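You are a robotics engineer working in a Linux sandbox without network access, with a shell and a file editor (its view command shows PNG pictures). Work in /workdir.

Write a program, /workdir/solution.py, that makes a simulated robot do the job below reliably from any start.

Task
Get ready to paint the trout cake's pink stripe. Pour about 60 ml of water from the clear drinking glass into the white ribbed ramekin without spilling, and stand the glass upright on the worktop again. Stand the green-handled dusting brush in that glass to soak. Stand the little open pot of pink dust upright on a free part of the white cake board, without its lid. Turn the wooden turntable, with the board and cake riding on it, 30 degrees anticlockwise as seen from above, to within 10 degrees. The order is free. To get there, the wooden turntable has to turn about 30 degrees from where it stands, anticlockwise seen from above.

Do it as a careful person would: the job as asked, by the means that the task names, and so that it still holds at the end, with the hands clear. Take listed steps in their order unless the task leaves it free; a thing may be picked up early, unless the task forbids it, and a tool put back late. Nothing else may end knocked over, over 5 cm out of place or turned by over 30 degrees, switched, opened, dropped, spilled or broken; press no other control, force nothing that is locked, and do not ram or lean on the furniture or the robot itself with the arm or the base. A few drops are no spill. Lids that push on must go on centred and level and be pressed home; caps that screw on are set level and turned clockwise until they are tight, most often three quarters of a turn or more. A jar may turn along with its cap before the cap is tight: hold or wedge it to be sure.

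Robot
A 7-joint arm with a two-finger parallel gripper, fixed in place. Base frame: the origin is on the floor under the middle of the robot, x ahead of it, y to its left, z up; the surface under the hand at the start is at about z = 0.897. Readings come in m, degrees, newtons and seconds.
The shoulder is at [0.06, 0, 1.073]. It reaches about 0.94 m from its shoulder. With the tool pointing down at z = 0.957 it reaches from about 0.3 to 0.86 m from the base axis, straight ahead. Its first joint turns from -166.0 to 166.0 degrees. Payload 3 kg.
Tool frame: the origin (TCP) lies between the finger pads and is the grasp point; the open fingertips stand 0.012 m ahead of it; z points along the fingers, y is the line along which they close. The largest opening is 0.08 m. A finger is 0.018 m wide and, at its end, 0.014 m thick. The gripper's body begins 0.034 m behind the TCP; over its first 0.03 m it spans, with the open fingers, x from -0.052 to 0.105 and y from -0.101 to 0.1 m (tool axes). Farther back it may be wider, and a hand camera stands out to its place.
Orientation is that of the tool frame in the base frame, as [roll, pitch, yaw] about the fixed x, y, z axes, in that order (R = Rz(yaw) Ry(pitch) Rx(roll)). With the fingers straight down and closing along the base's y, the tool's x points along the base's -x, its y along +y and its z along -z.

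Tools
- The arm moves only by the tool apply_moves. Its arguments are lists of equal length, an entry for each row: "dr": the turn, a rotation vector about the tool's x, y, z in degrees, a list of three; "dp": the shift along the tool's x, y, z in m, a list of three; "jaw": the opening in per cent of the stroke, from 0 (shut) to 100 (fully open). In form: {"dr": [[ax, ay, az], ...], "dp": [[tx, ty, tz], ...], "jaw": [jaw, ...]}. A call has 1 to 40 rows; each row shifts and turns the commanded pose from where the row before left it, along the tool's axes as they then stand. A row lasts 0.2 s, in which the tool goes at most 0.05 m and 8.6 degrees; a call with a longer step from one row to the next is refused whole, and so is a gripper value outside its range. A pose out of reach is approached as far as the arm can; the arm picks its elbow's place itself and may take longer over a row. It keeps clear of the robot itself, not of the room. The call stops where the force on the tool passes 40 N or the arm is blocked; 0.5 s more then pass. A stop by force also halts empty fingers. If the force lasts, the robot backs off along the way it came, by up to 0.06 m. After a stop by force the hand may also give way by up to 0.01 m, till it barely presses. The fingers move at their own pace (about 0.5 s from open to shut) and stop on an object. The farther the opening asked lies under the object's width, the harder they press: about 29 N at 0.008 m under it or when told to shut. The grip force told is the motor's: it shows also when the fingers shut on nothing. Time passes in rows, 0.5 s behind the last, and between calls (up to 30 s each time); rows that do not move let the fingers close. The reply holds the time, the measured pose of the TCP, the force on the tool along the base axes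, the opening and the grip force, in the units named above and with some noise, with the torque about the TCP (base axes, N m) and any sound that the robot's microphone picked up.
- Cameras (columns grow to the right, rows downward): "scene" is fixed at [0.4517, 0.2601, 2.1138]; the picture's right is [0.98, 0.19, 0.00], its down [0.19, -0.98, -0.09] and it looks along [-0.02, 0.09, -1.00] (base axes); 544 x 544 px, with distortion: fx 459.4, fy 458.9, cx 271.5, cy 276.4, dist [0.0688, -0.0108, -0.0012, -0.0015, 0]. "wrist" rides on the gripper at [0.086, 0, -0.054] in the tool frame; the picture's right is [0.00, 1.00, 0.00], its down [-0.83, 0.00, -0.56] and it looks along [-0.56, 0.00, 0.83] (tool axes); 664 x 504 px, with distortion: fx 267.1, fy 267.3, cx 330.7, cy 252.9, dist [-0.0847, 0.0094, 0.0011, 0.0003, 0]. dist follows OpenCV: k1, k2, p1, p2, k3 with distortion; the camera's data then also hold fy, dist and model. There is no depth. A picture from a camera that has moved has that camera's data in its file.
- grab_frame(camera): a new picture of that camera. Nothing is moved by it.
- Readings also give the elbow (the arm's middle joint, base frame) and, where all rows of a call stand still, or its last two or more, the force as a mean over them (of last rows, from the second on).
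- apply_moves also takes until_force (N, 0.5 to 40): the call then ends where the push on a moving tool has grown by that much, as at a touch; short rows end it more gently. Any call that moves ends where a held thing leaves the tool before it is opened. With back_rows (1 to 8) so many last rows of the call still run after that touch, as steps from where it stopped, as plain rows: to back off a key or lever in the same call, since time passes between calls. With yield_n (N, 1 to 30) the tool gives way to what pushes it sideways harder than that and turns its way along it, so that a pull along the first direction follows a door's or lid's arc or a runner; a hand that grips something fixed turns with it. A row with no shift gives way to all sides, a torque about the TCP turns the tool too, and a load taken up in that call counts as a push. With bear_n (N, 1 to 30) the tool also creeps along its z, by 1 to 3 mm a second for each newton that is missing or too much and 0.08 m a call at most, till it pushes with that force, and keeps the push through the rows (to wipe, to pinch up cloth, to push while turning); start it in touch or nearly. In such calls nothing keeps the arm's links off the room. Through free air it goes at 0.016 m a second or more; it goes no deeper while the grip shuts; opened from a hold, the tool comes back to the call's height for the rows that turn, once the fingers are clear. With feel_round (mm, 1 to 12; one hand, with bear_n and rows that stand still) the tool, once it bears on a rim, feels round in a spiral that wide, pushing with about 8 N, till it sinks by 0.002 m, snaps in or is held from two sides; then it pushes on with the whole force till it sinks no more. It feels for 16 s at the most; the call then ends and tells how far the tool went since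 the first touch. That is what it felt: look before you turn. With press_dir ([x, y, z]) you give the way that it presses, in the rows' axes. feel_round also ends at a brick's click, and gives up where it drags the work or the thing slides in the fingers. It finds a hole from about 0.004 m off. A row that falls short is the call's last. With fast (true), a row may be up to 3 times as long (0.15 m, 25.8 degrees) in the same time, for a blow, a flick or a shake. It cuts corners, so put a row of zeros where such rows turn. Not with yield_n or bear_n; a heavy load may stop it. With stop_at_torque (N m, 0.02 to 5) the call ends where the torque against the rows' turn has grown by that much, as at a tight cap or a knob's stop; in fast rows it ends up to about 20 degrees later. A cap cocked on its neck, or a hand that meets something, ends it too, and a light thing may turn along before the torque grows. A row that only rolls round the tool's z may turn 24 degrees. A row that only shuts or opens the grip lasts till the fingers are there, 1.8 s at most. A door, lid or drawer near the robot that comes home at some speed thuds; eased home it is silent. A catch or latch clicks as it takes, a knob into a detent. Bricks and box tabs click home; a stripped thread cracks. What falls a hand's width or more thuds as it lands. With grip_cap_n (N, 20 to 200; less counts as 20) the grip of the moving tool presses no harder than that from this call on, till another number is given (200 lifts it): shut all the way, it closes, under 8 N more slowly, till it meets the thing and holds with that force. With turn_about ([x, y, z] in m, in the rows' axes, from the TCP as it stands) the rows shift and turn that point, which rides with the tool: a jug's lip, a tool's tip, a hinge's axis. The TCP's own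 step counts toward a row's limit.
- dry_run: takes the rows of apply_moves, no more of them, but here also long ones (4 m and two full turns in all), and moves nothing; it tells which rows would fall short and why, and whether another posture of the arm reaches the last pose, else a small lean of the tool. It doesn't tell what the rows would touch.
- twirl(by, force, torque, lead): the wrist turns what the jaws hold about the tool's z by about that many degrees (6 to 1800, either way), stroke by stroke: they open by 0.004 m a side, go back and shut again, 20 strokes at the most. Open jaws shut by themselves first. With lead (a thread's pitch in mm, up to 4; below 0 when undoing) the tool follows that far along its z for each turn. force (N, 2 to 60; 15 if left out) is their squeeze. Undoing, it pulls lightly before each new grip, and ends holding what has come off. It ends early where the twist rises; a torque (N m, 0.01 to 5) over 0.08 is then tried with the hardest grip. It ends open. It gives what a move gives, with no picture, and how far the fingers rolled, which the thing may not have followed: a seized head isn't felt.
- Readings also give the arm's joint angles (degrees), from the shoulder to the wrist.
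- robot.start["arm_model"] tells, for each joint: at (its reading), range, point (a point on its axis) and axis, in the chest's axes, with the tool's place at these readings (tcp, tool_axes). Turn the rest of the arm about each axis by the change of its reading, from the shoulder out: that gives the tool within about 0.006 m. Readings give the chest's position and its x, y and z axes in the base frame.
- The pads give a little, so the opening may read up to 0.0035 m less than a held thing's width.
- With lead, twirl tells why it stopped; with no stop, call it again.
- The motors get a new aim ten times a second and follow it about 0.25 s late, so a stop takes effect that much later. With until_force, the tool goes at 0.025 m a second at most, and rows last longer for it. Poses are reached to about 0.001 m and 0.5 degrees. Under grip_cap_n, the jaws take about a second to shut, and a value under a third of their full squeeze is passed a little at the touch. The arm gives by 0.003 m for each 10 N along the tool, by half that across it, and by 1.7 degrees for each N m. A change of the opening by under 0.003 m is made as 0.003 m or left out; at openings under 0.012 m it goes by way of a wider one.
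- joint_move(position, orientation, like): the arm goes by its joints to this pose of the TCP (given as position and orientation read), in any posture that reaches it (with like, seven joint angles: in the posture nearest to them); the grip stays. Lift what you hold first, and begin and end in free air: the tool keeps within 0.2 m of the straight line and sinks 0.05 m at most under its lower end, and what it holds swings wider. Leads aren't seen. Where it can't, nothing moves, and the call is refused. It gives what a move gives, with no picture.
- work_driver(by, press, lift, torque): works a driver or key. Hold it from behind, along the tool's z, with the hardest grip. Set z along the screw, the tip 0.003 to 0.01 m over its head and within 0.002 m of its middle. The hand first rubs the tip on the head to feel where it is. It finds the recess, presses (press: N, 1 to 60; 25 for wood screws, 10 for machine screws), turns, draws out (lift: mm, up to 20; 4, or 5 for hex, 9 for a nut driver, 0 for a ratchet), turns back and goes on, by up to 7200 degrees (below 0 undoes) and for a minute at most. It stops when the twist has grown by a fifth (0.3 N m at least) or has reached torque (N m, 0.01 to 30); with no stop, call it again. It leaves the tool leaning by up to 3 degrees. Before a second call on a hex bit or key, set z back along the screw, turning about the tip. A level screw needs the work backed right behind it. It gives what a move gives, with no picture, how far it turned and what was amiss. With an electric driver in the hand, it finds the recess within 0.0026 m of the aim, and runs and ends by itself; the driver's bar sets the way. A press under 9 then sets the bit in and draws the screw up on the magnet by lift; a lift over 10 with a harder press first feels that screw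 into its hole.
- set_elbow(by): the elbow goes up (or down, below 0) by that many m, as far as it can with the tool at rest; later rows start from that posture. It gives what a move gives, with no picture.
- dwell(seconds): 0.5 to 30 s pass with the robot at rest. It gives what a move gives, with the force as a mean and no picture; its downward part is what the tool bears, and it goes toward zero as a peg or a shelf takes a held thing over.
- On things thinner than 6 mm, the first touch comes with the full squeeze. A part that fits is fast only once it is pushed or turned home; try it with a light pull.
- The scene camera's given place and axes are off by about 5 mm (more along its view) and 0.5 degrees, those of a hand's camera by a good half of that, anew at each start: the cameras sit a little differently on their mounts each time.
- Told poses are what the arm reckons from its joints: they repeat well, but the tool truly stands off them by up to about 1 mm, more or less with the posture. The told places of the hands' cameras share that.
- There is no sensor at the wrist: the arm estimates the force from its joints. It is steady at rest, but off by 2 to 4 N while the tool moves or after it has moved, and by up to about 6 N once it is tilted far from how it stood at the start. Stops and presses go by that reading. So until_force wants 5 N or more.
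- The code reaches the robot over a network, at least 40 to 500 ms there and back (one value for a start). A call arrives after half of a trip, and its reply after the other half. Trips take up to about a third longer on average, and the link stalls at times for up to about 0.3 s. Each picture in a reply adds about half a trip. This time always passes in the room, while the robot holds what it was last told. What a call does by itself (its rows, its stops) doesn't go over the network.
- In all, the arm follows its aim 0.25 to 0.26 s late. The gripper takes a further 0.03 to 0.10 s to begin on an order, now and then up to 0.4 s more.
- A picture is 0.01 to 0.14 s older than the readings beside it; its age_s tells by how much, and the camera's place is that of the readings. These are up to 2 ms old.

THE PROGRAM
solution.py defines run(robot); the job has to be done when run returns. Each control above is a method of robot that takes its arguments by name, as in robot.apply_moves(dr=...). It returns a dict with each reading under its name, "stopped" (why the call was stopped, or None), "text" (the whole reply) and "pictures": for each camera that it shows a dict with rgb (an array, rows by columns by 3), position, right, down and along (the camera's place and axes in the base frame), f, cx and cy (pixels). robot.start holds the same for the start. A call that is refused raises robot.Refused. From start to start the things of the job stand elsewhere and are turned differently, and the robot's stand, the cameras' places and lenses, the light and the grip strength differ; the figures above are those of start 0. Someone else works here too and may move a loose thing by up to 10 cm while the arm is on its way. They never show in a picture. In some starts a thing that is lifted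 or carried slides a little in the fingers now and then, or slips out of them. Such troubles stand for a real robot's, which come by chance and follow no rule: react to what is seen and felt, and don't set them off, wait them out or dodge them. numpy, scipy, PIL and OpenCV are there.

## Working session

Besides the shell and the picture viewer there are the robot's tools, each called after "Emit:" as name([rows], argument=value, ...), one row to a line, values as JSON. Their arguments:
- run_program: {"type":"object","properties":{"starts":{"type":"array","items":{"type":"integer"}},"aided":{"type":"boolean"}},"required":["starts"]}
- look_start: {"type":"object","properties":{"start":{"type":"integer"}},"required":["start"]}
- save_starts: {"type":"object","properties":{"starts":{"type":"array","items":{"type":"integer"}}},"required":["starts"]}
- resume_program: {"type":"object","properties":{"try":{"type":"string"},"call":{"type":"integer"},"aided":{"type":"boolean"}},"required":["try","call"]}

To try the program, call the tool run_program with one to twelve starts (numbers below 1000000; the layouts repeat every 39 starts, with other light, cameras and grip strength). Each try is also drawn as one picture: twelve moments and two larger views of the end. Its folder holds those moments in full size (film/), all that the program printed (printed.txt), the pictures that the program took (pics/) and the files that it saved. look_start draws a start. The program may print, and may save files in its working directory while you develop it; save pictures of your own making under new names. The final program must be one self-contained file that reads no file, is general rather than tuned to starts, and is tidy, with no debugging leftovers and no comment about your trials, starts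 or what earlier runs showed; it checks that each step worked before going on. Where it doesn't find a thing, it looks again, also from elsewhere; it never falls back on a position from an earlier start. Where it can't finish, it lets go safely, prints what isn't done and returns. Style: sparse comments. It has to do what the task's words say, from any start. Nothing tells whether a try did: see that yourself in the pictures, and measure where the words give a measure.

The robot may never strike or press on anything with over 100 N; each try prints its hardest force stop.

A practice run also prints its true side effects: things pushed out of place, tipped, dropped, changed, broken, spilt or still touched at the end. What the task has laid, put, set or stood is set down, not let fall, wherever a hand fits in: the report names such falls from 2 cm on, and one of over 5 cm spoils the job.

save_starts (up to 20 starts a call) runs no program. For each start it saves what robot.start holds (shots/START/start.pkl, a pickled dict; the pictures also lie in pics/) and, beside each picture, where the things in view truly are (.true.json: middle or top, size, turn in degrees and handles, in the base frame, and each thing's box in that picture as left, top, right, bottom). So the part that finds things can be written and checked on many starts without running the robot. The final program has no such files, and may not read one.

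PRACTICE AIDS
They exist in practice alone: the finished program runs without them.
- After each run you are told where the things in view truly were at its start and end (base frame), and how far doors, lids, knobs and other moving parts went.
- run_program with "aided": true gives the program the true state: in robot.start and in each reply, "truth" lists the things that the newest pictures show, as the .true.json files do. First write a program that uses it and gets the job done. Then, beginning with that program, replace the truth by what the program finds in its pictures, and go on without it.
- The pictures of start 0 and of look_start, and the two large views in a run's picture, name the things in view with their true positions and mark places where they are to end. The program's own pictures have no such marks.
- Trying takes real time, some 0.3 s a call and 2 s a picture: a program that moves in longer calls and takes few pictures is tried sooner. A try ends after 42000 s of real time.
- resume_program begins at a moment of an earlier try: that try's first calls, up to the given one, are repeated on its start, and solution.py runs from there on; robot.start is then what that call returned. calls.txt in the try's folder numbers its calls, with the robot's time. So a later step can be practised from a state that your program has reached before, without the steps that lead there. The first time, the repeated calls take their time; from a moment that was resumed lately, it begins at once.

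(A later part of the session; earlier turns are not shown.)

View /tmp/a.png

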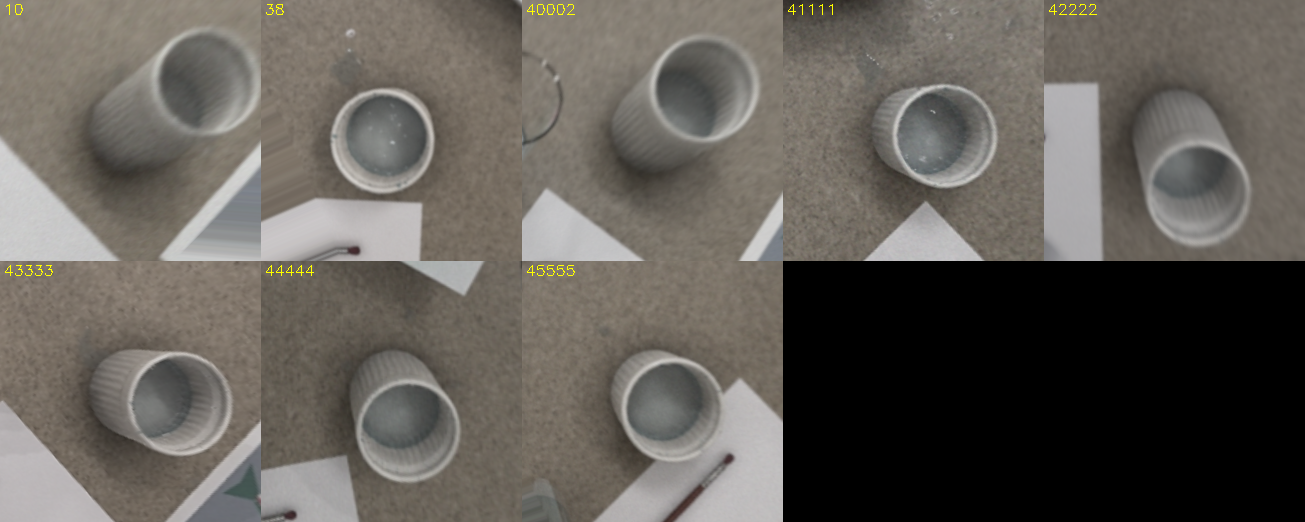

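Emit:
run_program(starts=[51007,120345,208761,333111,417892,560234,648019,731556,859473,987650])

```text
start 51007: the program ran to its end; ended at 247 s after 141 calls; force stops 0; side effects: none; picture: runs/032_start51007/film.png
truly, at the start (base frame, m): water glass middle [0.445, 0.163, 0.947], turned 129.0 degrees; ramekin middle [0.625, 0.341, 0.932], turned 36.0 degrees; dusting brush middle [0.361, 0.264, 0.916], turned 41.0 degrees; pink dust pot middle [0.831, -0.042, 0.924], turned -138.0 degrees; cake board middle [0.39, 0.629, 0.951], turned 154.0 degrees; wooden turntable middle [0.34, 0.616, 0.936], turned to -0.0 degrees (shut 0.0, open 360.0); flat brush middle [0.578, 0.134, 0.912], turned -48.0 degrees; pink pot lid middle [0.596, 0.086, 0.912], turned 129.0 degrees
truly, at the end (base frame, m): water glass middle [0.449, 0.155, 0.947], turned 129.0 degrees; ramekin middle [0.625, 0.341, 0.932], turned 36.0 degrees; dusting brush middle [0.427, 0.185, 1.003], turned -151.0 degrees; pink dust pot middle [0.55, 0.512, 0.971], turned -59.0 degrees; cake board middle [0.377, 0.653, 0.951], turned -177.0 degrees; wooden turntable middle [0.34, 0.616, 0.936], turned to 29.8 degrees (shut 0.0, open 360.0); flat brush middle [0.578, 0.134, 0.912], turned -48.0 degrees; pink pot lid middle [0.596, 0.086, 0.912], turned 129.0 degrees; green pot lid middle [0.452, 0.519, 0.96], turned 179.0 degrees; green dust pot middle [0.5, 0.554, 0.971], turned 99.0 degrees
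truly, parts that move: wooden turntable turns from 0 (shut) to 360 (open) degrees: -0 at the start, -0 to 29.8 on the way, 29.8 at the end
The board is seen turned by 30 degrees
Done: turn the turntable
The glass went from 110 to 50 ml
Done: pour the water
Done: stand the pink dust on the board
Done: stand the brush in the glass

start 120345: the program ran to its end; ended at 248 s after 142 calls; force stops 0; side effects: none; picture: runs/032_start120345/film.png
truly, at the start (base frame, m): water glass middle [0.587, 0.203, 0.942], turned 139.0 degrees; ramekin middle [0.692, 0.324, 0.928], turned 139.0 degrees; dusting brush middle [0.486, 0.287, 0.911], turned 52.0 degrees; pink dust pot middle [0.798, 0.211, 0.919], turned 126.0 degrees; cake board middle [0.447, 0.651, 0.947], turned 164.0 degrees; wooden turntable middle [0.4, 0.629, 0.932], turned to -0.0 degrees (shut 0.0, open 360.0)
truly, at the end (base frame, m): water glass middle [0.596, 0.195, 0.942], turned 139.0 degrees; ramekin middle [0.692, 0.324, 0.928], turned 139.0 degrees; dusting brush middle [0.576, 0.227, 0.999], turned -145.0 degrees; pink dust pot middle [0.631, 0.567, 0.967], turned -130.0 degrees; cake board middle [0.43, 0.671, 0.947], turned -167.0 degrees; wooden turntable middle [0.4, 0.629, 0.932], turned to 29.1 degrees (shut 0.0, open 360.0); flat brush middle [0.723, 0.198, 0.908], turned -38.0 degrees; pink pot lid middle [0.75, 0.155, 0.908], turned 139.0 degrees; green pot lid middle [0.527, 0.553, 0.955], turned -171.0 degrees; green dust pot middle [0.569, 0.595, 0.967], turned 109.0 degrees
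truly, parts that move: wooden turntable turns from 0 (shut) to 360 (open) degrees: -0 at the start, -0 to 29.1 on the way, 29.1 at the end
The board is seen turned by 29 degrees
Done: turn the turntable
The glass went from 109 to 49 ml
Done: pour the water
Done: stand the pink dust on the board
Done: stand the brush in the glass

start 208761: the program ran to its end; ended at 291 s after 142 calls; force stops 0; side effects: none; picture: runs/032_start208761/film.png
truly, at the start (base frame, m): water glass middle [0.49, 0.127, 0.937], turned 136.0 degrees; ramekin middle [0.682, 0.353, 0.922], turned -65.0 degrees; dusting brush middle [0.393, 0.216, 0.906], turned 49.0 degrees; pink dust pot middle [0.907, 0.004, 0.914], turned -42.0 degrees; cake board middle [0.373, 0.582, 0.941], turned 161.0 degrees; wooden turntable middle [0.326, 0.562, 0.926], turned to -0.0 degrees (shut 0.0, open 360.0)
truly, at the end (base frame, m): water glass middle [0.497, 0.116, 0.937], turned 132.0 degrees; ramekin middle [0.682, 0.353, 0.922], turned -65.0 degrees; dusting brush middle [0.472, 0.145, 0.993], turned -118.0 degrees; pink dust pot middle [0.55, 0.485, 0.961], turned 2.0 degrees; cake board middle [0.358, 0.603, 0.941], turned -170.0 degrees; wooden turntable middle [0.326, 0.562, 0.926], turned to 29.2 degrees (shut 0.0, open 360.0); flat brush middle [0.626, 0.115, 0.902], turned -39.0 degrees; pink pot lid middle [0.651, 0.07, 0.902], turned 136.0 degrees; green pot lid middle [0.448, 0.48, 0.95], turned -174.0 degrees; green dust pot middle [0.492, 0.52, 0.961], turned 106.0 degrees
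truly, parts that move: wooden turntable turns from 0 (shut) to 360 (open) degrees: -0 at the start, -0 to 29.3 on the way, 29.2 at the end
The board is seen turned by 28 degrees
Done: turn the turntable
The glass went from 109 to 50 ml
Done: pour the water
Done: stand the pink dust on the board
Done: stand the brush in the glass

start 333111: the program ran to its end; ended at 268 s after 143 calls; force stops 0; side effects: none; picture: runs/032_start333111/film.png
truly, at the start (base frame, m): water glass middle [0.519, 0.095, 0.944], turned 134.0 degrees; ramekin middle [0.845, 0.299, 0.929], turned -136.0 degrees; dusting brush middle [0.426, 0.188, 0.913], turned 47.0 degrees; pink dust pot middle [0.785, -0.221, 0.921], turned 168.0 degrees; cake board middle [0.422, 0.554, 0.948], turned 159.0 degrees; wooden turntable middle [0.373, 0.537, 0.933], turned to -0.0 degrees (shut 0.0, open 360.0); trout cake middle [0.415, 0.545, 0.994], turned 159.0 degrees; green pot lid middle [0.434, 0.402, 0.957], turned 155.0 degrees; green dust pot middle [0.493, 0.413, 0.968], turned 75.0 degrees
truly, at the end (base frame, m): water glass middle [0.524, 0.087, 0.944], turned 134.0 degrees; ramekin middle [0.845, 0.299, 0.929], turned -136.0 degrees; dusting brush middle [0.512, 0.122, 1.0], turned -160.0 degrees; pink dust pot middle [0.594, 0.449, 0.968], turned 165.0 degrees; cake board middle [0.407, 0.576, 0.948], turned -172.0 degrees; wooden turntable middle [0.373, 0.537, 0.933], turned to 29.8 degrees (shut 0.0, open 360.0); flat brush middle [0.654, 0.076, 0.91], turned -41.0 degrees; pink pot lid middle [0.677, 0.031, 0.909], turned 134.0 degrees; green pot lid middle [0.493, 0.45, 0.957], turned -176.0 degrees; green dust pot middle [0.538, 0.489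, 0.968], turned 104.0 degrees
truly, parts that move: wooden turntable turns from 0 (shut) to 360 (open) degrees: -0 at the start, -0 to 29.8 on the way, 29.8 at the end
The board is seen turned by 29 degrees
Done: turn the turntable
The glass went from 111 to 51 ml
Done: pour the water
Done: stand the pink dust on the board
Done: stand the brush in the glass

start 417892: the program ran to its end; ended at 346 s after 171 calls; force stops 0; side effects: none; picture: runs/032_start417892/film.png
truly, at the start (base frame, m): water glass middle [0.637, -0.293, 0.942], turned 34.0 degrees; ramekin middle [0.864, -0.332, 0.927], turned 95.0 degrees; dusting brush middle [0.524, -0.188, 0.911], turned 2.0 degrees; pink dust pot middle [0.565, -0.717, 0.919], turned -131.0 degrees; cake board middle [0.776, 0.077, 0.946], turned 114.0 degrees; wooden turntable middle [0.729, 0.099, 0.931], turned to -0.0 degrees (shut 0.0, open 360.0); trout cake middle [0.765, 0.076, 0.992], turned 114.0 degrees; green pot lid middle [0.679, -0.04, 0.955], turned 110.0 degrees; green dust pot middle [0.729, -0.073, 0.966], turned 30.0 degrees
truly, at the end (base frame, m): water glass middle [0.635, -0.293, 0.942], turned 36.0 degrees; ramekin middle [0.864, -0.332, 0.927], turned 95.0 degrees; dusting brush middle [0.655, -0.261, 0.999], turned 141.0 degrees; pink dust pot middle [0.705, 0.319, 0.966], turned -110.0 degrees; cake board middle [0.781, 0.103, 0.946], turned 143.0 degrees; wooden turntable middle [0.729, 0.099, 0.931], turned to 29.1 degrees (shut 0.0, open 360.0); green pot lid middle [0.753, -0.047, 0.955], turned 139.0 degrees; green dust pot middle [0.812, -0.052, 0.966], turned 59.0 degrees; flat brush middle [0.609, -0.426, 0.908], turned -84.0 degrees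; blue dust pot middle [0.886, -0.11, 0.966], turned 85.0 degrees; pink pot lid middle [0.594, -0.475, 0.907], turned 89.0 degrees; trout cake middle [0.771, 0.096, 0.992], turned 143.0 degrees; blue pot lid middle [0.887, -0.055, 0.955], turned 138.0 degrees
truly, parts that move: wooden turntable turns from 0 (shut) to 360 (open) degrees: -0 at the start, -0 to 29.2 on the way, 29.1 at the end
The board is seen turned by 29 degrees
Done: turn the turntable
The glass went from 110 to 48 ml
Done: pour the water
Done: stand the pink dust on the board
Trouble: the brush slipped out of the fingers
Done: stand the brush in the glass

start 560234: the program ran to its end; ended at 355 s after 195 calls; force stops 0; side effects: none; picture: runs/032_start560234/film.png
truly, at the start (base frame, m): water glass middle [0.303, 0.164, 0.928], turned 84.0 degrees; ramekin middle [0.5, 0.165, 0.914], turned 169.0 degrees; dusting brush middle [0.314, 0.295, 0.897], turned -3.0 degrees; pink dust pot middle [0.39, -0.225, 0.905], turned 125.0 degrees; cake board middle [0.593, 0.533, 0.933], turned 109.0 degrees; wooden turntable middle [0.548, 0.559, 0.918], turned to -0.0 degrees (shut 0.0, open 360.0); flat brush middle [0.376, 0.048, 0.894], turned -91.0 degrees; mixing dish middle [0.435, -0.093, 0.898], turned 84.0 degrees; pink pot lid middle [0.355, 0.002, 0.894], turned 84.0 degrees; work sheet middle [0.379, -0.101, 0.891], its own corners [[0.516, -0.307, 0.892], [0.532, 0.093, 0.891], [0.242, 0.104, 0.891], [0.226, -0.295, 0.891]], 100% lying open; blue dust pot middle [0.558, 0.298, 0.953], turned 51.0 degrees; blue pot lid middle [0.589, 0.343, 0.941], turned 104.0 degrees; trout print middle [0.699, -0.212, 0.891], its own corners [[0.841, -0.316,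 0.891], [0.835, -0.1, 0.891], [0.556, -0.108, 0.892], [0.562, -0.324, 0.892]], 100% lying open; green dust pot middle [0.53, 0.388, 0.953], turned 25.0 degrees
truly, at the end (base frame, m): water glass middle [0.299, 0.153, 0.928], turned 84.0 degrees; ramekin middle [0.5, 0.165, 0.914], turned 169.0 degrees; dusting brush middle [0.263, 0.159, 0.986], turned -92.0 degrees; pink dust pot middle [0.613, 0.344, 0.953], turned -124.0 degrees; cake board middle [0.6, 0.558, 0.933], turned 138.0 degrees; wooden turntable middle [0.548, 0.559, 0.918], turned to 29.2 degrees (shut 0.0, open 360.0); green pot lid middle [0.557, 0.411, 0.941], turned 134.0 degrees; green dust pot middle [0.616, 0.401, 0.953], turned 54.0 degrees; flat brush middle [0.376, 0.048, 0.894], turned -91.0 degrees; trout cake middle [0.59, 0.552, 0.979], turned 138.0 degrees; blue dust pot middle [0.684, 0.336, 0.953], turned 80.0 degrees; pink pot lid middle [0.355, 0.002, 0.894], turned 84.0 degrees; blue pot lid middle [0.69, 0.39, 0.941], turned 133.0 degrees
truly, parts that move: wooden turntable turns from 0 (shut) to 360 (open) degrees: -0 at the start, -0.1 to 29.2 on the way, 29.2 at the end
The board is seen turned by 30 degrees
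Done: turn the turntable
The glass went from 109 to 49 ml
Done: pour the water
Done: stand the pink dust on the board
Trouble: the glass isn't where it was
Done: stand the brush in the glass

start 648019: the program ran to its end; ended at 249 s after 141 calls; force stops 0; side effects: none; picture: runs/032_start648019/film.png
truly, at the start (base frame, m): water glass middle [0.445, 0.163, 0.937], turned 129.0 degrees; ramekin middle [0.624, 0.341, 0.922], turned 36.0 degrees; dusting brush middle [0.361, 0.265, 0.906], turned 41.0 degrees; pink dust pot middle [0.831, -0.041, 0.914], turned -138.0 degrees; cake board middle [0.39, 0.63, 0.941], turned 154.0 degrees; wooden turntable middle [0.339, 0.616, 0.926], turned to -0.0 degrees (shut 0.0, open 360.0); trout cake middle [0.381, 0.621, 0.987], turned 154.0 degrees; green pot lid middle [0.388, 0.477, 0.95], turned 149.0 degrees
truly, at the end (base frame, m): water glass middle [0.449, 0.156, 0.937], turned 128.0 degrees; ramekin middle [0.624, 0.341, 0.922], turned 36.0 degrees; dusting brush middle [0.428, 0.187, 0.994], turned -150.0 degrees; pink dust pot middle [0.552, 0.509, 0.962], turned 166.0 degrees; cake board middle [0.377, 0.652, 0.941], turned -177.0 degrees; wooden turntable middle [0.339, 0.616, 0.926], turned to 29.3 degrees (shut 0.0, open 360.0); flat brush middle [0.578, 0.134, 0.903], turned -48.0 degrees; pink pot lid middle [0.596, 0.086, 0.902], turned 129.0 degrees; green pot lid middle [0.451, 0.519, 0.95], turned 179.0 degrees; green dust pot middle [0.499, 0.553, 0.962], turned 99.0 degrees
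truly, parts that move: wooden turntable turns from 0 (shut) to 360 (open) degrees: -0 at the start, -0 to 29.3 on the way, 29.3 at the end
The board is seen turned by 29 degrees
Done: turn the turntable
The glass went from 109 to 50 ml
Done: pour the water
Done: stand the pink dust on the board
Done: stand the brush in the glass

start 731556: the program ran to its end; ended at 312 s after 191 calls; force stops 0; side effects: none; picture: runs/032_start731556/film.png
truly, at the start (base frame, m): water glass middle [0.49, 0.127, 0.931], turned 136.0 degrees; ramekin middle [0.682, 0.353, 0.916], turned -65.0 degrees; dusting brush middle [0.393, 0.216, 0.9], turned 49.0 degrees; pink dust pot middle [0.907, 0.004, 0.908], turned -42.0 degrees; cake board middle [0.373, 0.582, 0.935], turned 161.0 degrees; wooden turntable middle [0.325, 0.562, 0.92], turned to -0.0 degrees (shut 0.0, open 360.0); green dust pot middle [0.45, 0.444, 0.956], turned 77.0 degrees; green pot lid middle [0.392, 0.43, 0.944], turned 157.0 degrees; blue dust pot middle [0.538, 0.411, 0.956], turned 103.0 degrees; blue pot lid middle [0.522, 0.463, 0.944], turned 156.0 degrees; trout cake middle [0.366, 0.572, 0.981], turned 161.0 degrees
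truly, at the end (base frame, m): water glass middle [0.497, 0.119, 0.931], turned 136.0 degrees; ramekin middle [0.682, 0.353, 0.916], turned -65.0 degrees; dusting brush middle [0.469, 0.145, 0.987], turned -139.0 degrees; pink dust pot middle [0.547, 0.485, 0.956], turned -58.0 degrees; cake board middle [0.357, 0.603, 0.935], turned -169.0 degrees; wooden turntable middle [0.325, 0.562, 0.92], turned to 29.4 degrees (shut 0.0, open 360.0); flat brush middle [0.626, 0.115, 0.897], turned -39.0 degrees; pink pot lid middle [0.651, 0.07, 0.896], turned 136.0 degrees; green pot lid middle [0.449, 0.48, 0.944], turned -174.0 degrees; green dust pot middle [0.492, 0.52, 0.956], turned 107.0 degrees
truly, parts that move: wooden turntable turns from 0 (shut) to 360 (open) degrees: -0 at the start, -0 to 29.5 on the way, 29.4 at the end
The board is seen turned by 30 degrees
Done: turn the turntable
The glass went from 109 to 50 ml
Done: pour the water
Trouble: it found no way there; nothing moved
Done: stand the pink dust on the board
Done: stand the brush in the glass

start 859473: the program ran to its end; ended at 257 s after 142 calls; force stops 0; side effects: none; picture: runs/032_start859473/film.png
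truly, at the start (base frame, m): water glass middle [0.587, 0.203, 0.929], turned 139.0 degrees; ramekin middle [0.692, 0.324, 0.914], turned 139.0 degrees; dusting brush middle [0.486, 0.287, 0.898], turned 52.0 degrees; pink dust pot middle [0.798, 0.211, 0.906], turned 126.0 degrees; cake board middle [0.447, 0.651, 0.933], turned 164.0 degrees; wooden turntable middle [0.4, 0.629, 0.918], turned to -0.0 degrees (shut 0.0, open 360.0)
truly, at the end (base frame, m): water glass middle [0.595, 0.196, 0.929], turned 140.0 degrees; ramekin middle [0.692, 0.324, 0.914], turned 139.0 degrees; dusting brush middle [0.577, 0.228, 0.986], turned -149.0 degrees; pink dust pot middle [0.632, 0.567, 0.953], turned -129.0 degrees; cake board middle [0.43, 0.671, 0.933], turned -167.0 degrees; wooden turntable middle [0.4, 0.629, 0.918], turned to 29.3 degrees (shut 0.0, open 360.0); flat brush middle [0.723, 0.198, 0.895], turned -38.0 degrees; pink pot lid middle [0.75, 0.155, 0.894], turned 139.0 degrees; green pot lid middle [0.527, 0.553, 0.942], turned -171.0 degrees; green dust pot middle [0.569, 0.595, 0.953], turned 109.0 degrees
truly, parts that move: wooden turntable turns from 0 (shut) to 360 (open) degrees: -0 at the start, -0 to 29.6 on the way, 29.3 at the end
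The board is seen turned by 30 degrees
Done: turn the turntable
The glass went from 109 to 49 ml
Done: pour the water
Done: stand the pink dust on the board
Done: stand the brush in the glass

start 987650: the program ran to its end; ended at 285 s after 141 calls; force stops 0; side effects: none; picture: runs/032_start987650/film.png
truly, at the start (base frame, m): water glass middle [0.427, -0.012, 0.931], turned 94.0 degrees; ramekin middle [0.586, 0.0, 0.917], turned 94.0 degrees; dusting brush middle [0.414, 0.119, 0.9], turned 7.0 degrees; pink dust pot middle [0.666, -0.41, 0.908], turned 54.0 degrees; cake board middle [0.643, 0.405, 0.936], turned 119.0 degrees; wooden turntable middle [0.594, 0.422, 0.921], turned to -0.0 degrees (shut 0.0, open 360.0); blue dust pot middle [0.652, 0.168, 0.956], turned 61.0 degrees; flat brush middle [0.521, -0.112, 0.897], turned -80.0 degrees; green dust pot middle [0.608, 0.251, 0.956], turned 35.0 degrees; pink pot lid middle [0.509, -0.161, 0.897], turned 94.0 degrees; green pot lid middle [0.556, 0.279, 0.944], turned 115.0 degrees; blue pot lid middle [0.675, 0.218, 0.944], turned 114.0 degrees
truly, at the end (base frame, m): water glass middle [0.426, -0.022, 0.931], turned 95.0 degrees; ramekin middle [0.586, 0.0, 0.917], turned 94.0 degrees; dusting brush middle [0.422, 0.016, 0.987], turned 169.0 degrees; pink dust pot middle [0.71, 0.22, 0.956], turned 2.0 degrees; cake board middle [0.645, 0.431, 0.936], turned 149.0 degrees; wooden turntable middle [0.594, 0.422, 0.921], turned to 29.6 degrees (shut 0.0, open 360.0); flat brush middle [0.521, -0.112, 0.897], turned -80.0 degrees; pink pot lid middle [0.509, -0.161, 0.897], turned 94.0 degrees; green pot lid middle [0.632, 0.279, 0.944], turned 145.0 degrees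; green dust pot middle [0.691, 0.28, 0.956], turned 65.0 degrees; blue dust pot middle [0.77, 0.23, 0.956], turned 91.0 degrees
truly, parts that move: wooden turntable turns from 0 (shut) to 360 (open) degrees: -0 at the start, -0 to 29.7 on the way, 29.6 at the end
The board is seen turned by 30 degrees
Done: turn the turntable
The glass went from 110 to 51 ml
Done: pour the water
Done: stand the pink dust on the board
Done: stand the brush in the glass
```

```bash
cd /workdir; ls; wc -l solution.py; ls -d runs/032*; for d in runs/032_*; do echo "== $d"; cat $d/printed.txt; ls $d; done
```

```text
dev
pics
runs
shots
solution.py
start0
tab.py
tab2.py
1399 solution.py
runs/032_start120345
runs/032_start208761
runs/032_start333111
runs/032_start417892
runs/032_start51007
runs/032_start560234
runs/032_start648019
runs/032_start731556
runs/032_start859473
runs/032_start987650
== runs/032_start120345
The board is seen turned by 29 degrees
Done: turn the turntable
The glass went from 109 to 49 ml
Done: pour the water
Done: stand the pink dust on the board
Done: stand the brush in the glass
calls.txt
film
film.png
pics
printed.txt
solution.py
== runs/032_start208761
The board is seen turned by 28 degrees
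Done: turn the turntable
The glass went from 109 to 50 ml
Done: pour the water
Done: stand the pink dust on the board
Done: stand the brush in the glass
calls.txt
film
film.png
pics
printed.txt
solution.py
== runs/032_start333111
The board is seen turned by 29 degrees
Done: turn the turntable
The glass went from 111 to 51 ml
Done: pour the water
Done: stand the pink dust on the board
Done: stand the brush in the glass
calls.txt
film
film.png
pics
printed.txt
solution.py
== runs/032_start417892
The board is seen turned by 29 degrees
Done: turn the turntable
The glass went from 110 to 48 ml
Done: pour the water
Done: stand the pink dust on the board
Trouble: the brush slipped out of the fingers
Done: stand the brush in the glass
calls.txt
film
film.png
pics
printed.txt
solution.py
== runs/032_start51007
The board is seen turned by 30 degrees
Done: turn the turntable
The glass went from 110 to 50 ml
Done: pour the water
Done: stand the pink dust on the board
Done: stand the brush in the glass
calls.txt
film
film.png
pics
printed.txt
solution.py
== runs/032_start560234
The board is seen turned by 30 degrees
Done: turn the turntable
The glass went from 109 to 49 ml
Done: pour the water
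Done: stand the pink dust on the board
Trouble: the glass isn't where it was
Done: stand the brush in the glass
calls.txt
film
film.png
pics
printed.txt
solution.py
== runs/032_start648019
The board is seen turned by 29 degrees
Done: turn the turntable
The glass went from 109 to 50 ml
Done: pour the water
Done: stand the pink dust on the board
Done: stand the brush in the glass
calls.txt
film
film.png
pics
printed.txt
solution.py
== runs/032_start731556
The board is seen turned by 30 degrees
Done: turn the turntable
The glass went from 109 to 50 ml
Done: pour the water
Trouble: it found no way there; nothing moved
Done: stand the pink dust on the board
Done: stand the brush in the glass
calls.txt
film
film.png
pics
printed.txt
solution.py
== runs/032_start859473
The board is seen turned by 30 degrees
Done: turn the turntable
The glass went from 109 to 49 ml
Done: pour the water
Done: stand the pink dust on the board
Done: stand the brush in the glass
calls.txt
film
film.png
pics
printed.txt
solution.py
== runs/032_start987650
The board is seen turned by 30 degrees
Done: turn the turntable
The glass went from 110 to 51 ml
Done: pour the water
Done: stand the pink dust on the board
Done: stand the brush in the glass
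calls.txt
film
film.png
pics
printed.txt
solution.py
```

```bash
cd /workdir; sed -n 1,420p solution.py
```

```text
"""Gets ready to paint the trout cake: turntable, pink dust, water and brush."""
import itertools
import warnings
from collections import namedtuple

import cv2
import numpy as np
from scipy import ndimage
from scipy.optimize import brentq, least_squares
from scipy.spatial.transform import Rotation

Z = np.array([0.0, 0.0, 1.0])

TURN_DEGREES = 30.0
POUR_ML, POUR_SLACK_ML = 60.0, 7.0
ROUGH_WORKTOP_Z = 0.9
POUR_HEAD = 0.003  # how high the water still stands over the lip when a pour ends

# Sizes of the things, in metres; heights count from the worktop.
BOARD_HALF, BOARD_TOP = np.array([0.254, 0.189]), 0.048
CLUTTER_TOP, CAKE_TOP, CAKE_BEYOND_STRIPE = 0.078, 0.130, 0.075
WOOD_R, WOOD_TOP = 0.207, 0.036
GLASS_R, GLASS_FOOT_R, GLASS_RIM_R, GLASS_H = 0.034, 0.029, 0.0329, 0.0755
GLASS_INNER_R, GLASS_TAPER, GLASS_DEPTH = 0.0321, 0.072, 0.065
RAMEKIN_R, RAMEKIN_RIM_R, RAMEKIN_H = 0.045, 0.0422, 0.046
POT_R, POT_H, DUST_H = 0.0145, 0.028, 0.014
BRUSH_HANDLE, BRUSH_HEAD, BRUSH_R, BRUSH_AXIS_H = 0.128, 0.075, 0.005, 0.007
LITTER_TOP = 0.014

POT_GRIP_H, POT_OPENING = 0.019, 0.044
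BRUSH_GRIPS_FROM_TIP, BRUSH_OPENING = (0.115, 0.145, 0.175, 0.09), 0.03
WOOD_GRIP_R, GLASS_LIFT, TRAVEL_H = 0.185, 0.063, 0.27
POUR_RATE = 15.0
POUR_WAYS, POUR_SIDES = range(-180, 180, 15), (-75, -65, -52, -40, -25, 25, 40, 52, 65, 75)

FINGERTIP, PALM, STROKE = 0.012, 0.034, 0.08
ROW_SECONDS, STRAIGHT_ELBOW, GIVE_PER_N = 0.2, 33.0, 0.0004
CAMERA_PLACE, CAMERA_AXIS = np.array([0.086, 0.0, -0.054]), np.array([-0.56, 0.0, 0.83])
POST_FROM_SHOULDER = np.array([-0.22, 0.17, 0.0])  # the post on the robot's mounting plate


class Failed(Exception):
    pass


# ---------------------------------------------------------------- geometry

def unit(v):
    v = np.asarray(v, float)
    return v / np.linalg.norm(v, axis=-1, keepdims=True)


def rot(axis, degrees):
    return cv2.Rodrigues(unit(axis) * np.radians(degrees))[0]


def heading(degrees):
    a = np.radians(degrees)
    return np.stack([np.cos(a), np.sin(a), np.zeros_like(a)], -1)


def azimuth(v):
    return float(np.degrees(np.arctan2(v[1], v[0])))


def wrap(degrees, period=360):
    return (degrees + period / 2) % period - period / 2


def apart(a, b):
    return float(np.hypot(a[0] - b[0], a[1] - b[1]))


def at_height(p, z):
    return np.array([p[0], p[1], z])


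def angle_between(a, b):
    return float(np.degrees(np.arccos(np.clip(unit(a) @ unit(b), -1, 1))))


def tool(camera_azimuth, lean=0.0):
    """Fingers down with the camera's side toward an azimuth, then leaning so that this side rises."""
    h, c, s = heading(camera_azimuth), np.cos(np.radians(lean)), np.sin(np.radians(lean))
    x, z = c * h + s * Z, s * h - c * Z
    return np.column_stack([x, np.cross(z, x), z])


def frame(position, axes=np.eye(3)):
    pose = np.eye(4)
    pose[:3, :3], pose[:3, 3] = axes, position
    return pose


def place(pose, points):
    return np.asarray(points) @ pose[:3, :3].T + pose[:3, 3]


def relative(pose, points):
    return (np.asarray(points) - pose[:3, 3]) @ pose[:3, :3]


def shifted(pose, offset):
    return frame(pose[:3, 3] + offset, pose[:3, :3])


def backed(pose, distance):
    return shifted(pose, -distance * pose[:3, 2])


def difference(a, b):
    """How far two poses are apart, in metres and in degrees."""
    turn = Rotation.from_matrix(a[:3, :3].T @ b[:3, :3]).magnitude()
    return np.array([np.linalg.norm(a[:3, 3] - b[:3, 3]), np.degrees(turn)])


def carried(pose, point, goal, turn):
    """The pose after a turn about a point that rides with it and goes to a goal."""
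    return frame(goal + turn @ (pose[:3, 3] - point), turn @ pose[:3, :3])


def aimed(point, distance, axes):
    return frame(point - axes @ (CAMERA_PLACE + distance * CAMERA_AXIS), axes)


def circle(radius, n=72):
    return radius * heading(np.arange(n) * 360.0 / n)


def best_fit(score, centre, spread, first=1500, rounds=12):
    """Maximises a score that takes many parameter rows at once; returns the best row and its score."""
    rng = np.random.default_rng(0)
    centre, spread = np.asarray(centre, float), np.asarray(spread, float)
    rows = np.vstack([centre, centre + spread * rng.uniform(-1, 1, (first, len(centre)))])
    for _ in range(rounds):
        elite = rows[np.argsort(-score(rows))[:24]]
        a, b, c = rng.integers(0, [[6], [24], [24]], (3, 200))
        rows = np.vstack([elite, elite[a] + rng.uniform(0.1, 1, (200, 1)) * (elite[b] - elite[c])])
        rows = np.clip(rows, centre - spread, centre + spread)
    scores = score(rows)
    return rows[np.argmax(scores)], float(scores.max())


# ---------------------------------------------------------------- cameras

class View:
    """A white-balanced picture with its camera."""

    def __init__(self, picture, mount=np.zeros(6)):
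        rgb = np.array(picture["rgb"], np.float32)
        light = rgb.min(-1)
        white = rgb[light >= np.percentile(light, 92)].mean(0)
        self.rgb = rgb * (200 / np.maximum(white, 1))
        self.focal = np.array([picture["f"], picture.get("fy", picture["f"])])
        self.centre = np.array([picture["cx"], picture["cy"]])
        self.dist = np.array(picture.get("dist", np.zeros(5)), float)
        self.told_position = np.array(picture["position"], float)
        self.told_axes = Rotation.from_matrix(
            np.column_stack([picture["right"], picture["down"], picture["along"]])).as_matrix()
        self.correct(mount)
        self.clear = np.ones(self.rgb.shape[:2], np.uint8)

    def correct(self, mount):
        self.position = self.told_position + self.told_axes @ mount[:3]
        self.axes = self.told_axes @ Rotation.from_rotvec(mount[3:]).as_matrix()

    def hide_hand(self, pose, opening):
        parts = [[(0.021, y + dy, z) for dy in (0, 0.02) for z in (-0.034, -0.06)]
                 for y in np.arange(-0.1, 0.09, 0.02)]
        for side in (-1, 1):
            for outline in ([(0, 0.012), (0.014, 0.012), (0, -0.011), (0.014, -0.011)],
                            [(0.005, -0.008), (0.015, -0.008), (0.01, -0.036), (0.027, -0.036), (0.027, -0.022)]):
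                parts.append([(x, side * (opening / 2 + y), z) for x in (-0.011, 0.011) for y, z in outline])
        for part in parts:
            self.hide(place(pose, part))
        self.clear = cv2.erode(self.clear, np.ones((19, 19), np.uint8))

    def hide(self, points):
        cv2.fillConvexPoly(self.clear, cv2.convexHull(self.project(points).astype(np.int32)), 0)

    def project(self, points):
        c = (np.asarray(points, float) - self.position) @ self.axes
        depth = np.maximum(c[..., 2], 1e-3)
        x, y = np.clip(c[..., 0] / depth, -4, 4), np.clip(c[..., 1] / depth, -4, 4)
        k1, k2, p1, p2, k3 = self.dist
        r = np.minimum(x * x + y * y, 3.5)
        gain = 1 + r * (k1 + r * (k2 + r * k3))
        bent = [x * gain + 2 * p1 * x * y + p2 * (r + 2 * x * x), y * gain + p1 * (r + 2 * y * y) + 2 * p2 * x * y]
        return np.stack(bent, -1) * self.focal + self.centre

    def own_rays(self, pixels):
        K = np.array([[self.focal[0], 0, self.centre[0]], [0, self.focal[1], self.centre[1]], [0, 0, 1]])
        flat = cv2.undistortPointsIter(np.array(pixels, float).reshape(-1, 1, 2), K, self.dist, None, None,
                                       (cv2.TERM_CRITERIA_COUNT, 30, 0))[:, 0]
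        return unit(np.column_stack([flat, np.ones(len(flat))]))

    def slide_to(self, point, z):
        """Where the line of sight through a point meets the height z."""
        ray = np.asarray(point) - self.position
        return self.position + ray * (z - self.position[2]) / ray[..., 2:]

    def sample(self, points):
        """Colours at a 2-D array of points, and which of them are in sight."""
        px = self.project(points).astype(np.float32)
        colour = cv2.remap(self.rgb, px, None, cv2.INTER_LINEAR, borderMode=cv2.BORDER_REPLICATE)
        return colour, cv2.remap(self.clear, px, None, cv2.INTER_NEAREST) > 0


class Grid:
    """A level square of points: columns run along the base's x, rows along its y."""

    def __init__(self, centre, half, step):
        self.step = step
        self.corner = np.asarray(centre, float) - [half, half, 0]
        cells = np.arange(int(round(2 * half / step)) + 1)
        self.points = self.point(np.stack(np.meshgrid(cells, cells), -1))

    def point(self, cell):
        cell = np.asarray(cell, float)
        return self.corner + np.concatenate([cell, np.zeros_like(cell[..., :1])], -1) * self.step

    def cell(self, point):
        return (np.asarray(point) - self.corner)[..., :2] / self.step


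def worktop_features(view, z):
    grid = Grid(view.slide_to(view.position + unit(view.axes[:, 2] - Z), z), 0.36, 0.001)
    colour, seen = view.sample(grid.points)
    grey = np.clip(colour.mean(-1), 0, 255).astype(np.uint8)
    mask = cv2.erode(seen.astype(np.uint8), np.ones((15, 15), np.uint8))
    finder = cv2.SIFT_create(3000, contrastThreshold=0.006, enable_precise_upscale=True)
    keys, marks = finder.detectAndCompute(grey, mask)
    return grid.point(np.reshape([k.pt for k in keys], (-1, 2))), marks


def calibrate(views, z_guess):
    """The hand camera's error on its mount and the worktop's height, from marks seen in several views."""
    features = [worktop_features(v, z_guess) for v in views]
    pairs = []
    for i, (points_a, marks_a) in enumerate(features):
        for j, (points_b, marks_b) in enumerate(features[:i]):
            if min(len(points_a), len(points_b)) < 10:
                continue
            found = [(m.queryIdx, m.trainIdx) for m, n in cv2.BFMatcher().knnMatch(marks_a, marks_b, k=2)
                     if m.distance < 0.8 * n.distance and apart(points_a[m.queryIdx], points_b[m.trainIdx]) < 0.05]
            if len(found) >= 8:
                a, b = np.array(found).T
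                pairs.append((views[i], views[i].own_rays(views[i].project(points_a[a])),
                              views[j], views[j].own_rays(views[j].project(points_b[b]))))
    if len(pairs) < 3:
        return None

    def meet(mount):
        for view in views:
            view.correct(mount)
        misses, heights = [], []
        for one, rays_a, other, rays_b in pairs:
            a, b, base = rays_a @ one.axes.T, rays_b @ other.axes.T, other.position - one.position
            n = np.cross(a, b)
            size = np.linalg.norm(n, axis=1) + 1e-9
            reach = np.sum(np.cross(base, b) * n, 1) / size ** 2
            spread = np.hypot(np.linalg.norm(np.cross(base, a), axis=1), np.linalg.norm(np.cross(base, b), axis=1))
            misses.append(n @ base / spread * one.focal[0])
            heights.append(np.where(size > 0.2, one.position[2] + reach * a[:, 2], np.nan))
        return np.concatenate(misses), np.concatenate(heights)

    usual = np.array([0.004] * 3 + [0.007] * 3)
    mount = np.zeros(6)
    for scale in (3.0, 0.5):
        mount = least_squares(lambda m: np.concatenate([meet(m)[0], 0.3 * m / usual]), mount,
                              loss="cauchy", f_scale=scale, x_scale=usual).x
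    misses, heights = meet(mount)
    heights = heights[(np.abs(misses) < 1) & (np.abs(heights - z_guess) < 0.03)]
    if len(heights) < 30:
        return None
    z = np.median(heights)
    z = float(np.median(heights[np.abs(heights - z) <= 0.004]))
    return mount, z


# ---------------------------------------------------------------- finding things

def lightness(colour):
    return np.log(colour.mean(-1) + 10)


def tint(colour, more, less):
    return np.log((colour[..., "rgb".index(more)] + 8) / (colour[..., "rgb".index(less)] + 8))


def is_pink(colour, strength=0.42):
    return (tint(colour, "r", "g") > strength) & (tint(colour, "b", "g") > strength / 6)


def is_green(colour):
    return (tint(colour, "g", "r") > 0.17) & (tint(colour, "g", "b") > 0.02) & (colour[..., 0] < 110)


def dark_line(inner, line, outer):
    return np.clip((np.minimum(inner, outer) - line) / 0.2, -0.3, 1)


def faint_line(inner, line, outer):
    """A thin dark line on a ground that isn't black."""
    return np.clip((np.minimum(inner, outer) - np.maximum(line, np.log(55))) / 0.08, -0.6, 1)


def bright_line(inner, line, outer):
    return dark_line(-inner, -line, -outer)


def step_down(inner, outer):
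    return np.clip((inner - outer) / 0.25, -0.3, 1)


def blobs(mask, grid, least_area):
    labels, count = ndimage.label(mask)
    areas = np.bincount(labels.ravel()) * grid.step ** 2
    return [grid.points[labels == i] for i in range(1, count + 1) if areas[i] >= least_area]


def outline_score(views, outlines, feature, vote, counts=True):
    """Mean vote along parallel outlines, each an array of candidates by points."""
    total = seen_total = 0
    for view in views:
        colours, seen = zip(*map(view.sample, outlines))
        seen = np.all(seen, 0) & counts
        total = total + (vote(*map(feature, colours)) * seen).sum(1)
        seen_total = seen_total + seen.sum(1)
    return total / np.maximum(seen_total, 0.5 * len(views) * outlines[0].shape[1])


def find_ring(views, near, half, radii, vote):
    """The best level ring around a point, at that point's height, and its score."""
    step = 0.002 if half > 0.2 else 0.001
    grid = Grid(near, half + radii[-1], step)
    size = grid.points.shape[:2]
    total, seen_total = np.zeros(size, np.float32), np.zeros(size, np.float32)

    def moved(image, offset):
        return cv2.warpAffine(image, np.array([[1, 0, -offset[0] / step], [0, 1, -offset[1] / step]]), size)

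    for view in views:
        colour, seen = view.sample(grid.points)
        light, seen = lightness(colour), seen.astype(np.float32)
        for way in circle(1, 36):
            counts = moved(seen, radii[-1] * way)
            total += counts * vote(*[moved(light, r * way) for r in radii])
            seen_total += counts
    rough = grid.points[np.unravel_index(np.argmax(total / (seen_total + 18)), size)]
    views = [v for v in views if v.sample((rough + circle(radii[1]))[None])[1].mean() > 0.4] or views

    def score(rows):
        centres = np.column_stack([rows, np.full(len(rows), near[2])])[:, None]
        return outline_score(views, [centres + circle(r) for r in radii], lightness, vote)

    found, quality = best_fit(score, rough[:2], [0.003, 0.003], first=200, rounds=3)
    return at_height(found, near[2]), quality


def find_glass(views, near, half, z):
    """The middle of the glass's rim."""
    radii = GLASS_RIM_R + np.array([-0.0035, 0, 0.0035])
    rim, quality = find_ring(views, at_height(near, z + GLASS_H), half, radii, faint_line)
    return rim if quality > 0.4 else None


def find_ramekin(views, near, half, z, least=0.4):
    """The middle of the ramekin's rim."""
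    radii = RAMEKIN_RIM_R + np.array([-0.0055, 0, 0.0045])
    rim, quality = find_ring(views, at_height(near, z + RAMEKIN_H), half, radii, bright_line)
    return rim if quality > least else None


def pink_spots(view, near, half, z):
    grid = Grid(at_height(near, z + DUST_H), half, 0.002 if half > 0.2 else 0.0007)
    colour, seen = view.sample(grid.points)
    spots = []
    for blob in blobs(is_pink(cv2.GaussianBlur(colour, (0, 0), 0.7)) & seen, grid, 1.2e-4):
        centre, radius = cv2.minEnclosingCircle((blob[:, :2] * 1000).astype(np.float32))
        centre = at_height(np.array(centre) / 1000, z + DUST_H)
        if 7 < radius < 24 and view.sample((centre + circle(POT_R, 12))[None])[1].all():
            spots.append(centre)
    return spots


def find_pot(views, near, half, z):
    """The top of the dust in the pink pot; its height tells it from the dusty lid and the cake."""
    spots = [(view, spot) for view in views for spot in pink_spots(view, near, half, z)]
    meetings = []
    for i, (one, a) in enumerate(spots):
        for other, b in spots[:i]:
            slopes = [(p - v.position) / (p - v.position)[2] for v, p in ((one, a), (other, b))]
            parallax = slopes[0] - slopes[1]
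            if one is not other and parallax @ parallax > 0.03:
                rise = (b - a) @ parallax / (parallax @ parallax)
                if -0.022 < rise < 0.1 and np.linalg.norm(a - b + rise * parallax) < 0.005:
                    meetings.append(a + rise * slopes[0])
    best, most = None, 0
    for point in meetings:
        group = [m for m in meetings if np.linalg.norm(m - point) < 0.018]
        middle = np.median(group, 0)
        merit = len(group) - abs(middle[2] - z - DUST_H)
        if 0.007 < middle[2] - z < 0.032 and merit > most:
            best, most = middle, merit
    return None if best is None else at_height(best, z + DUST_H)


def find_brush(views, near, half, z):
    """Where the lying brush's green handle meets its ferrule, followed by the azimuth of the bristles."""
    grid = Grid(at_height(near, z + BRUSH_AXIS_H), half + BRUSH_HANDLE, 0.0015 if half > 0.2 else 0.001)
    best, least = None, 1.0
    for view in views:
        colour, seen = view.sample(grid.points)
        green = is_green(cv2.GaussianBlur(colour, (0, 0), 1.0)) & seen
        for blob in blobs(ndimage.binary_closing(green, iterations=2), grid, 3e-4):
            middle = blob.mean(0)
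            axis = np.linalg.eigh(np.cov(blob.T))[1][:, 2]
            across = np.cross(Z, axis)
            length = np.ptp(blob @ axis)
```

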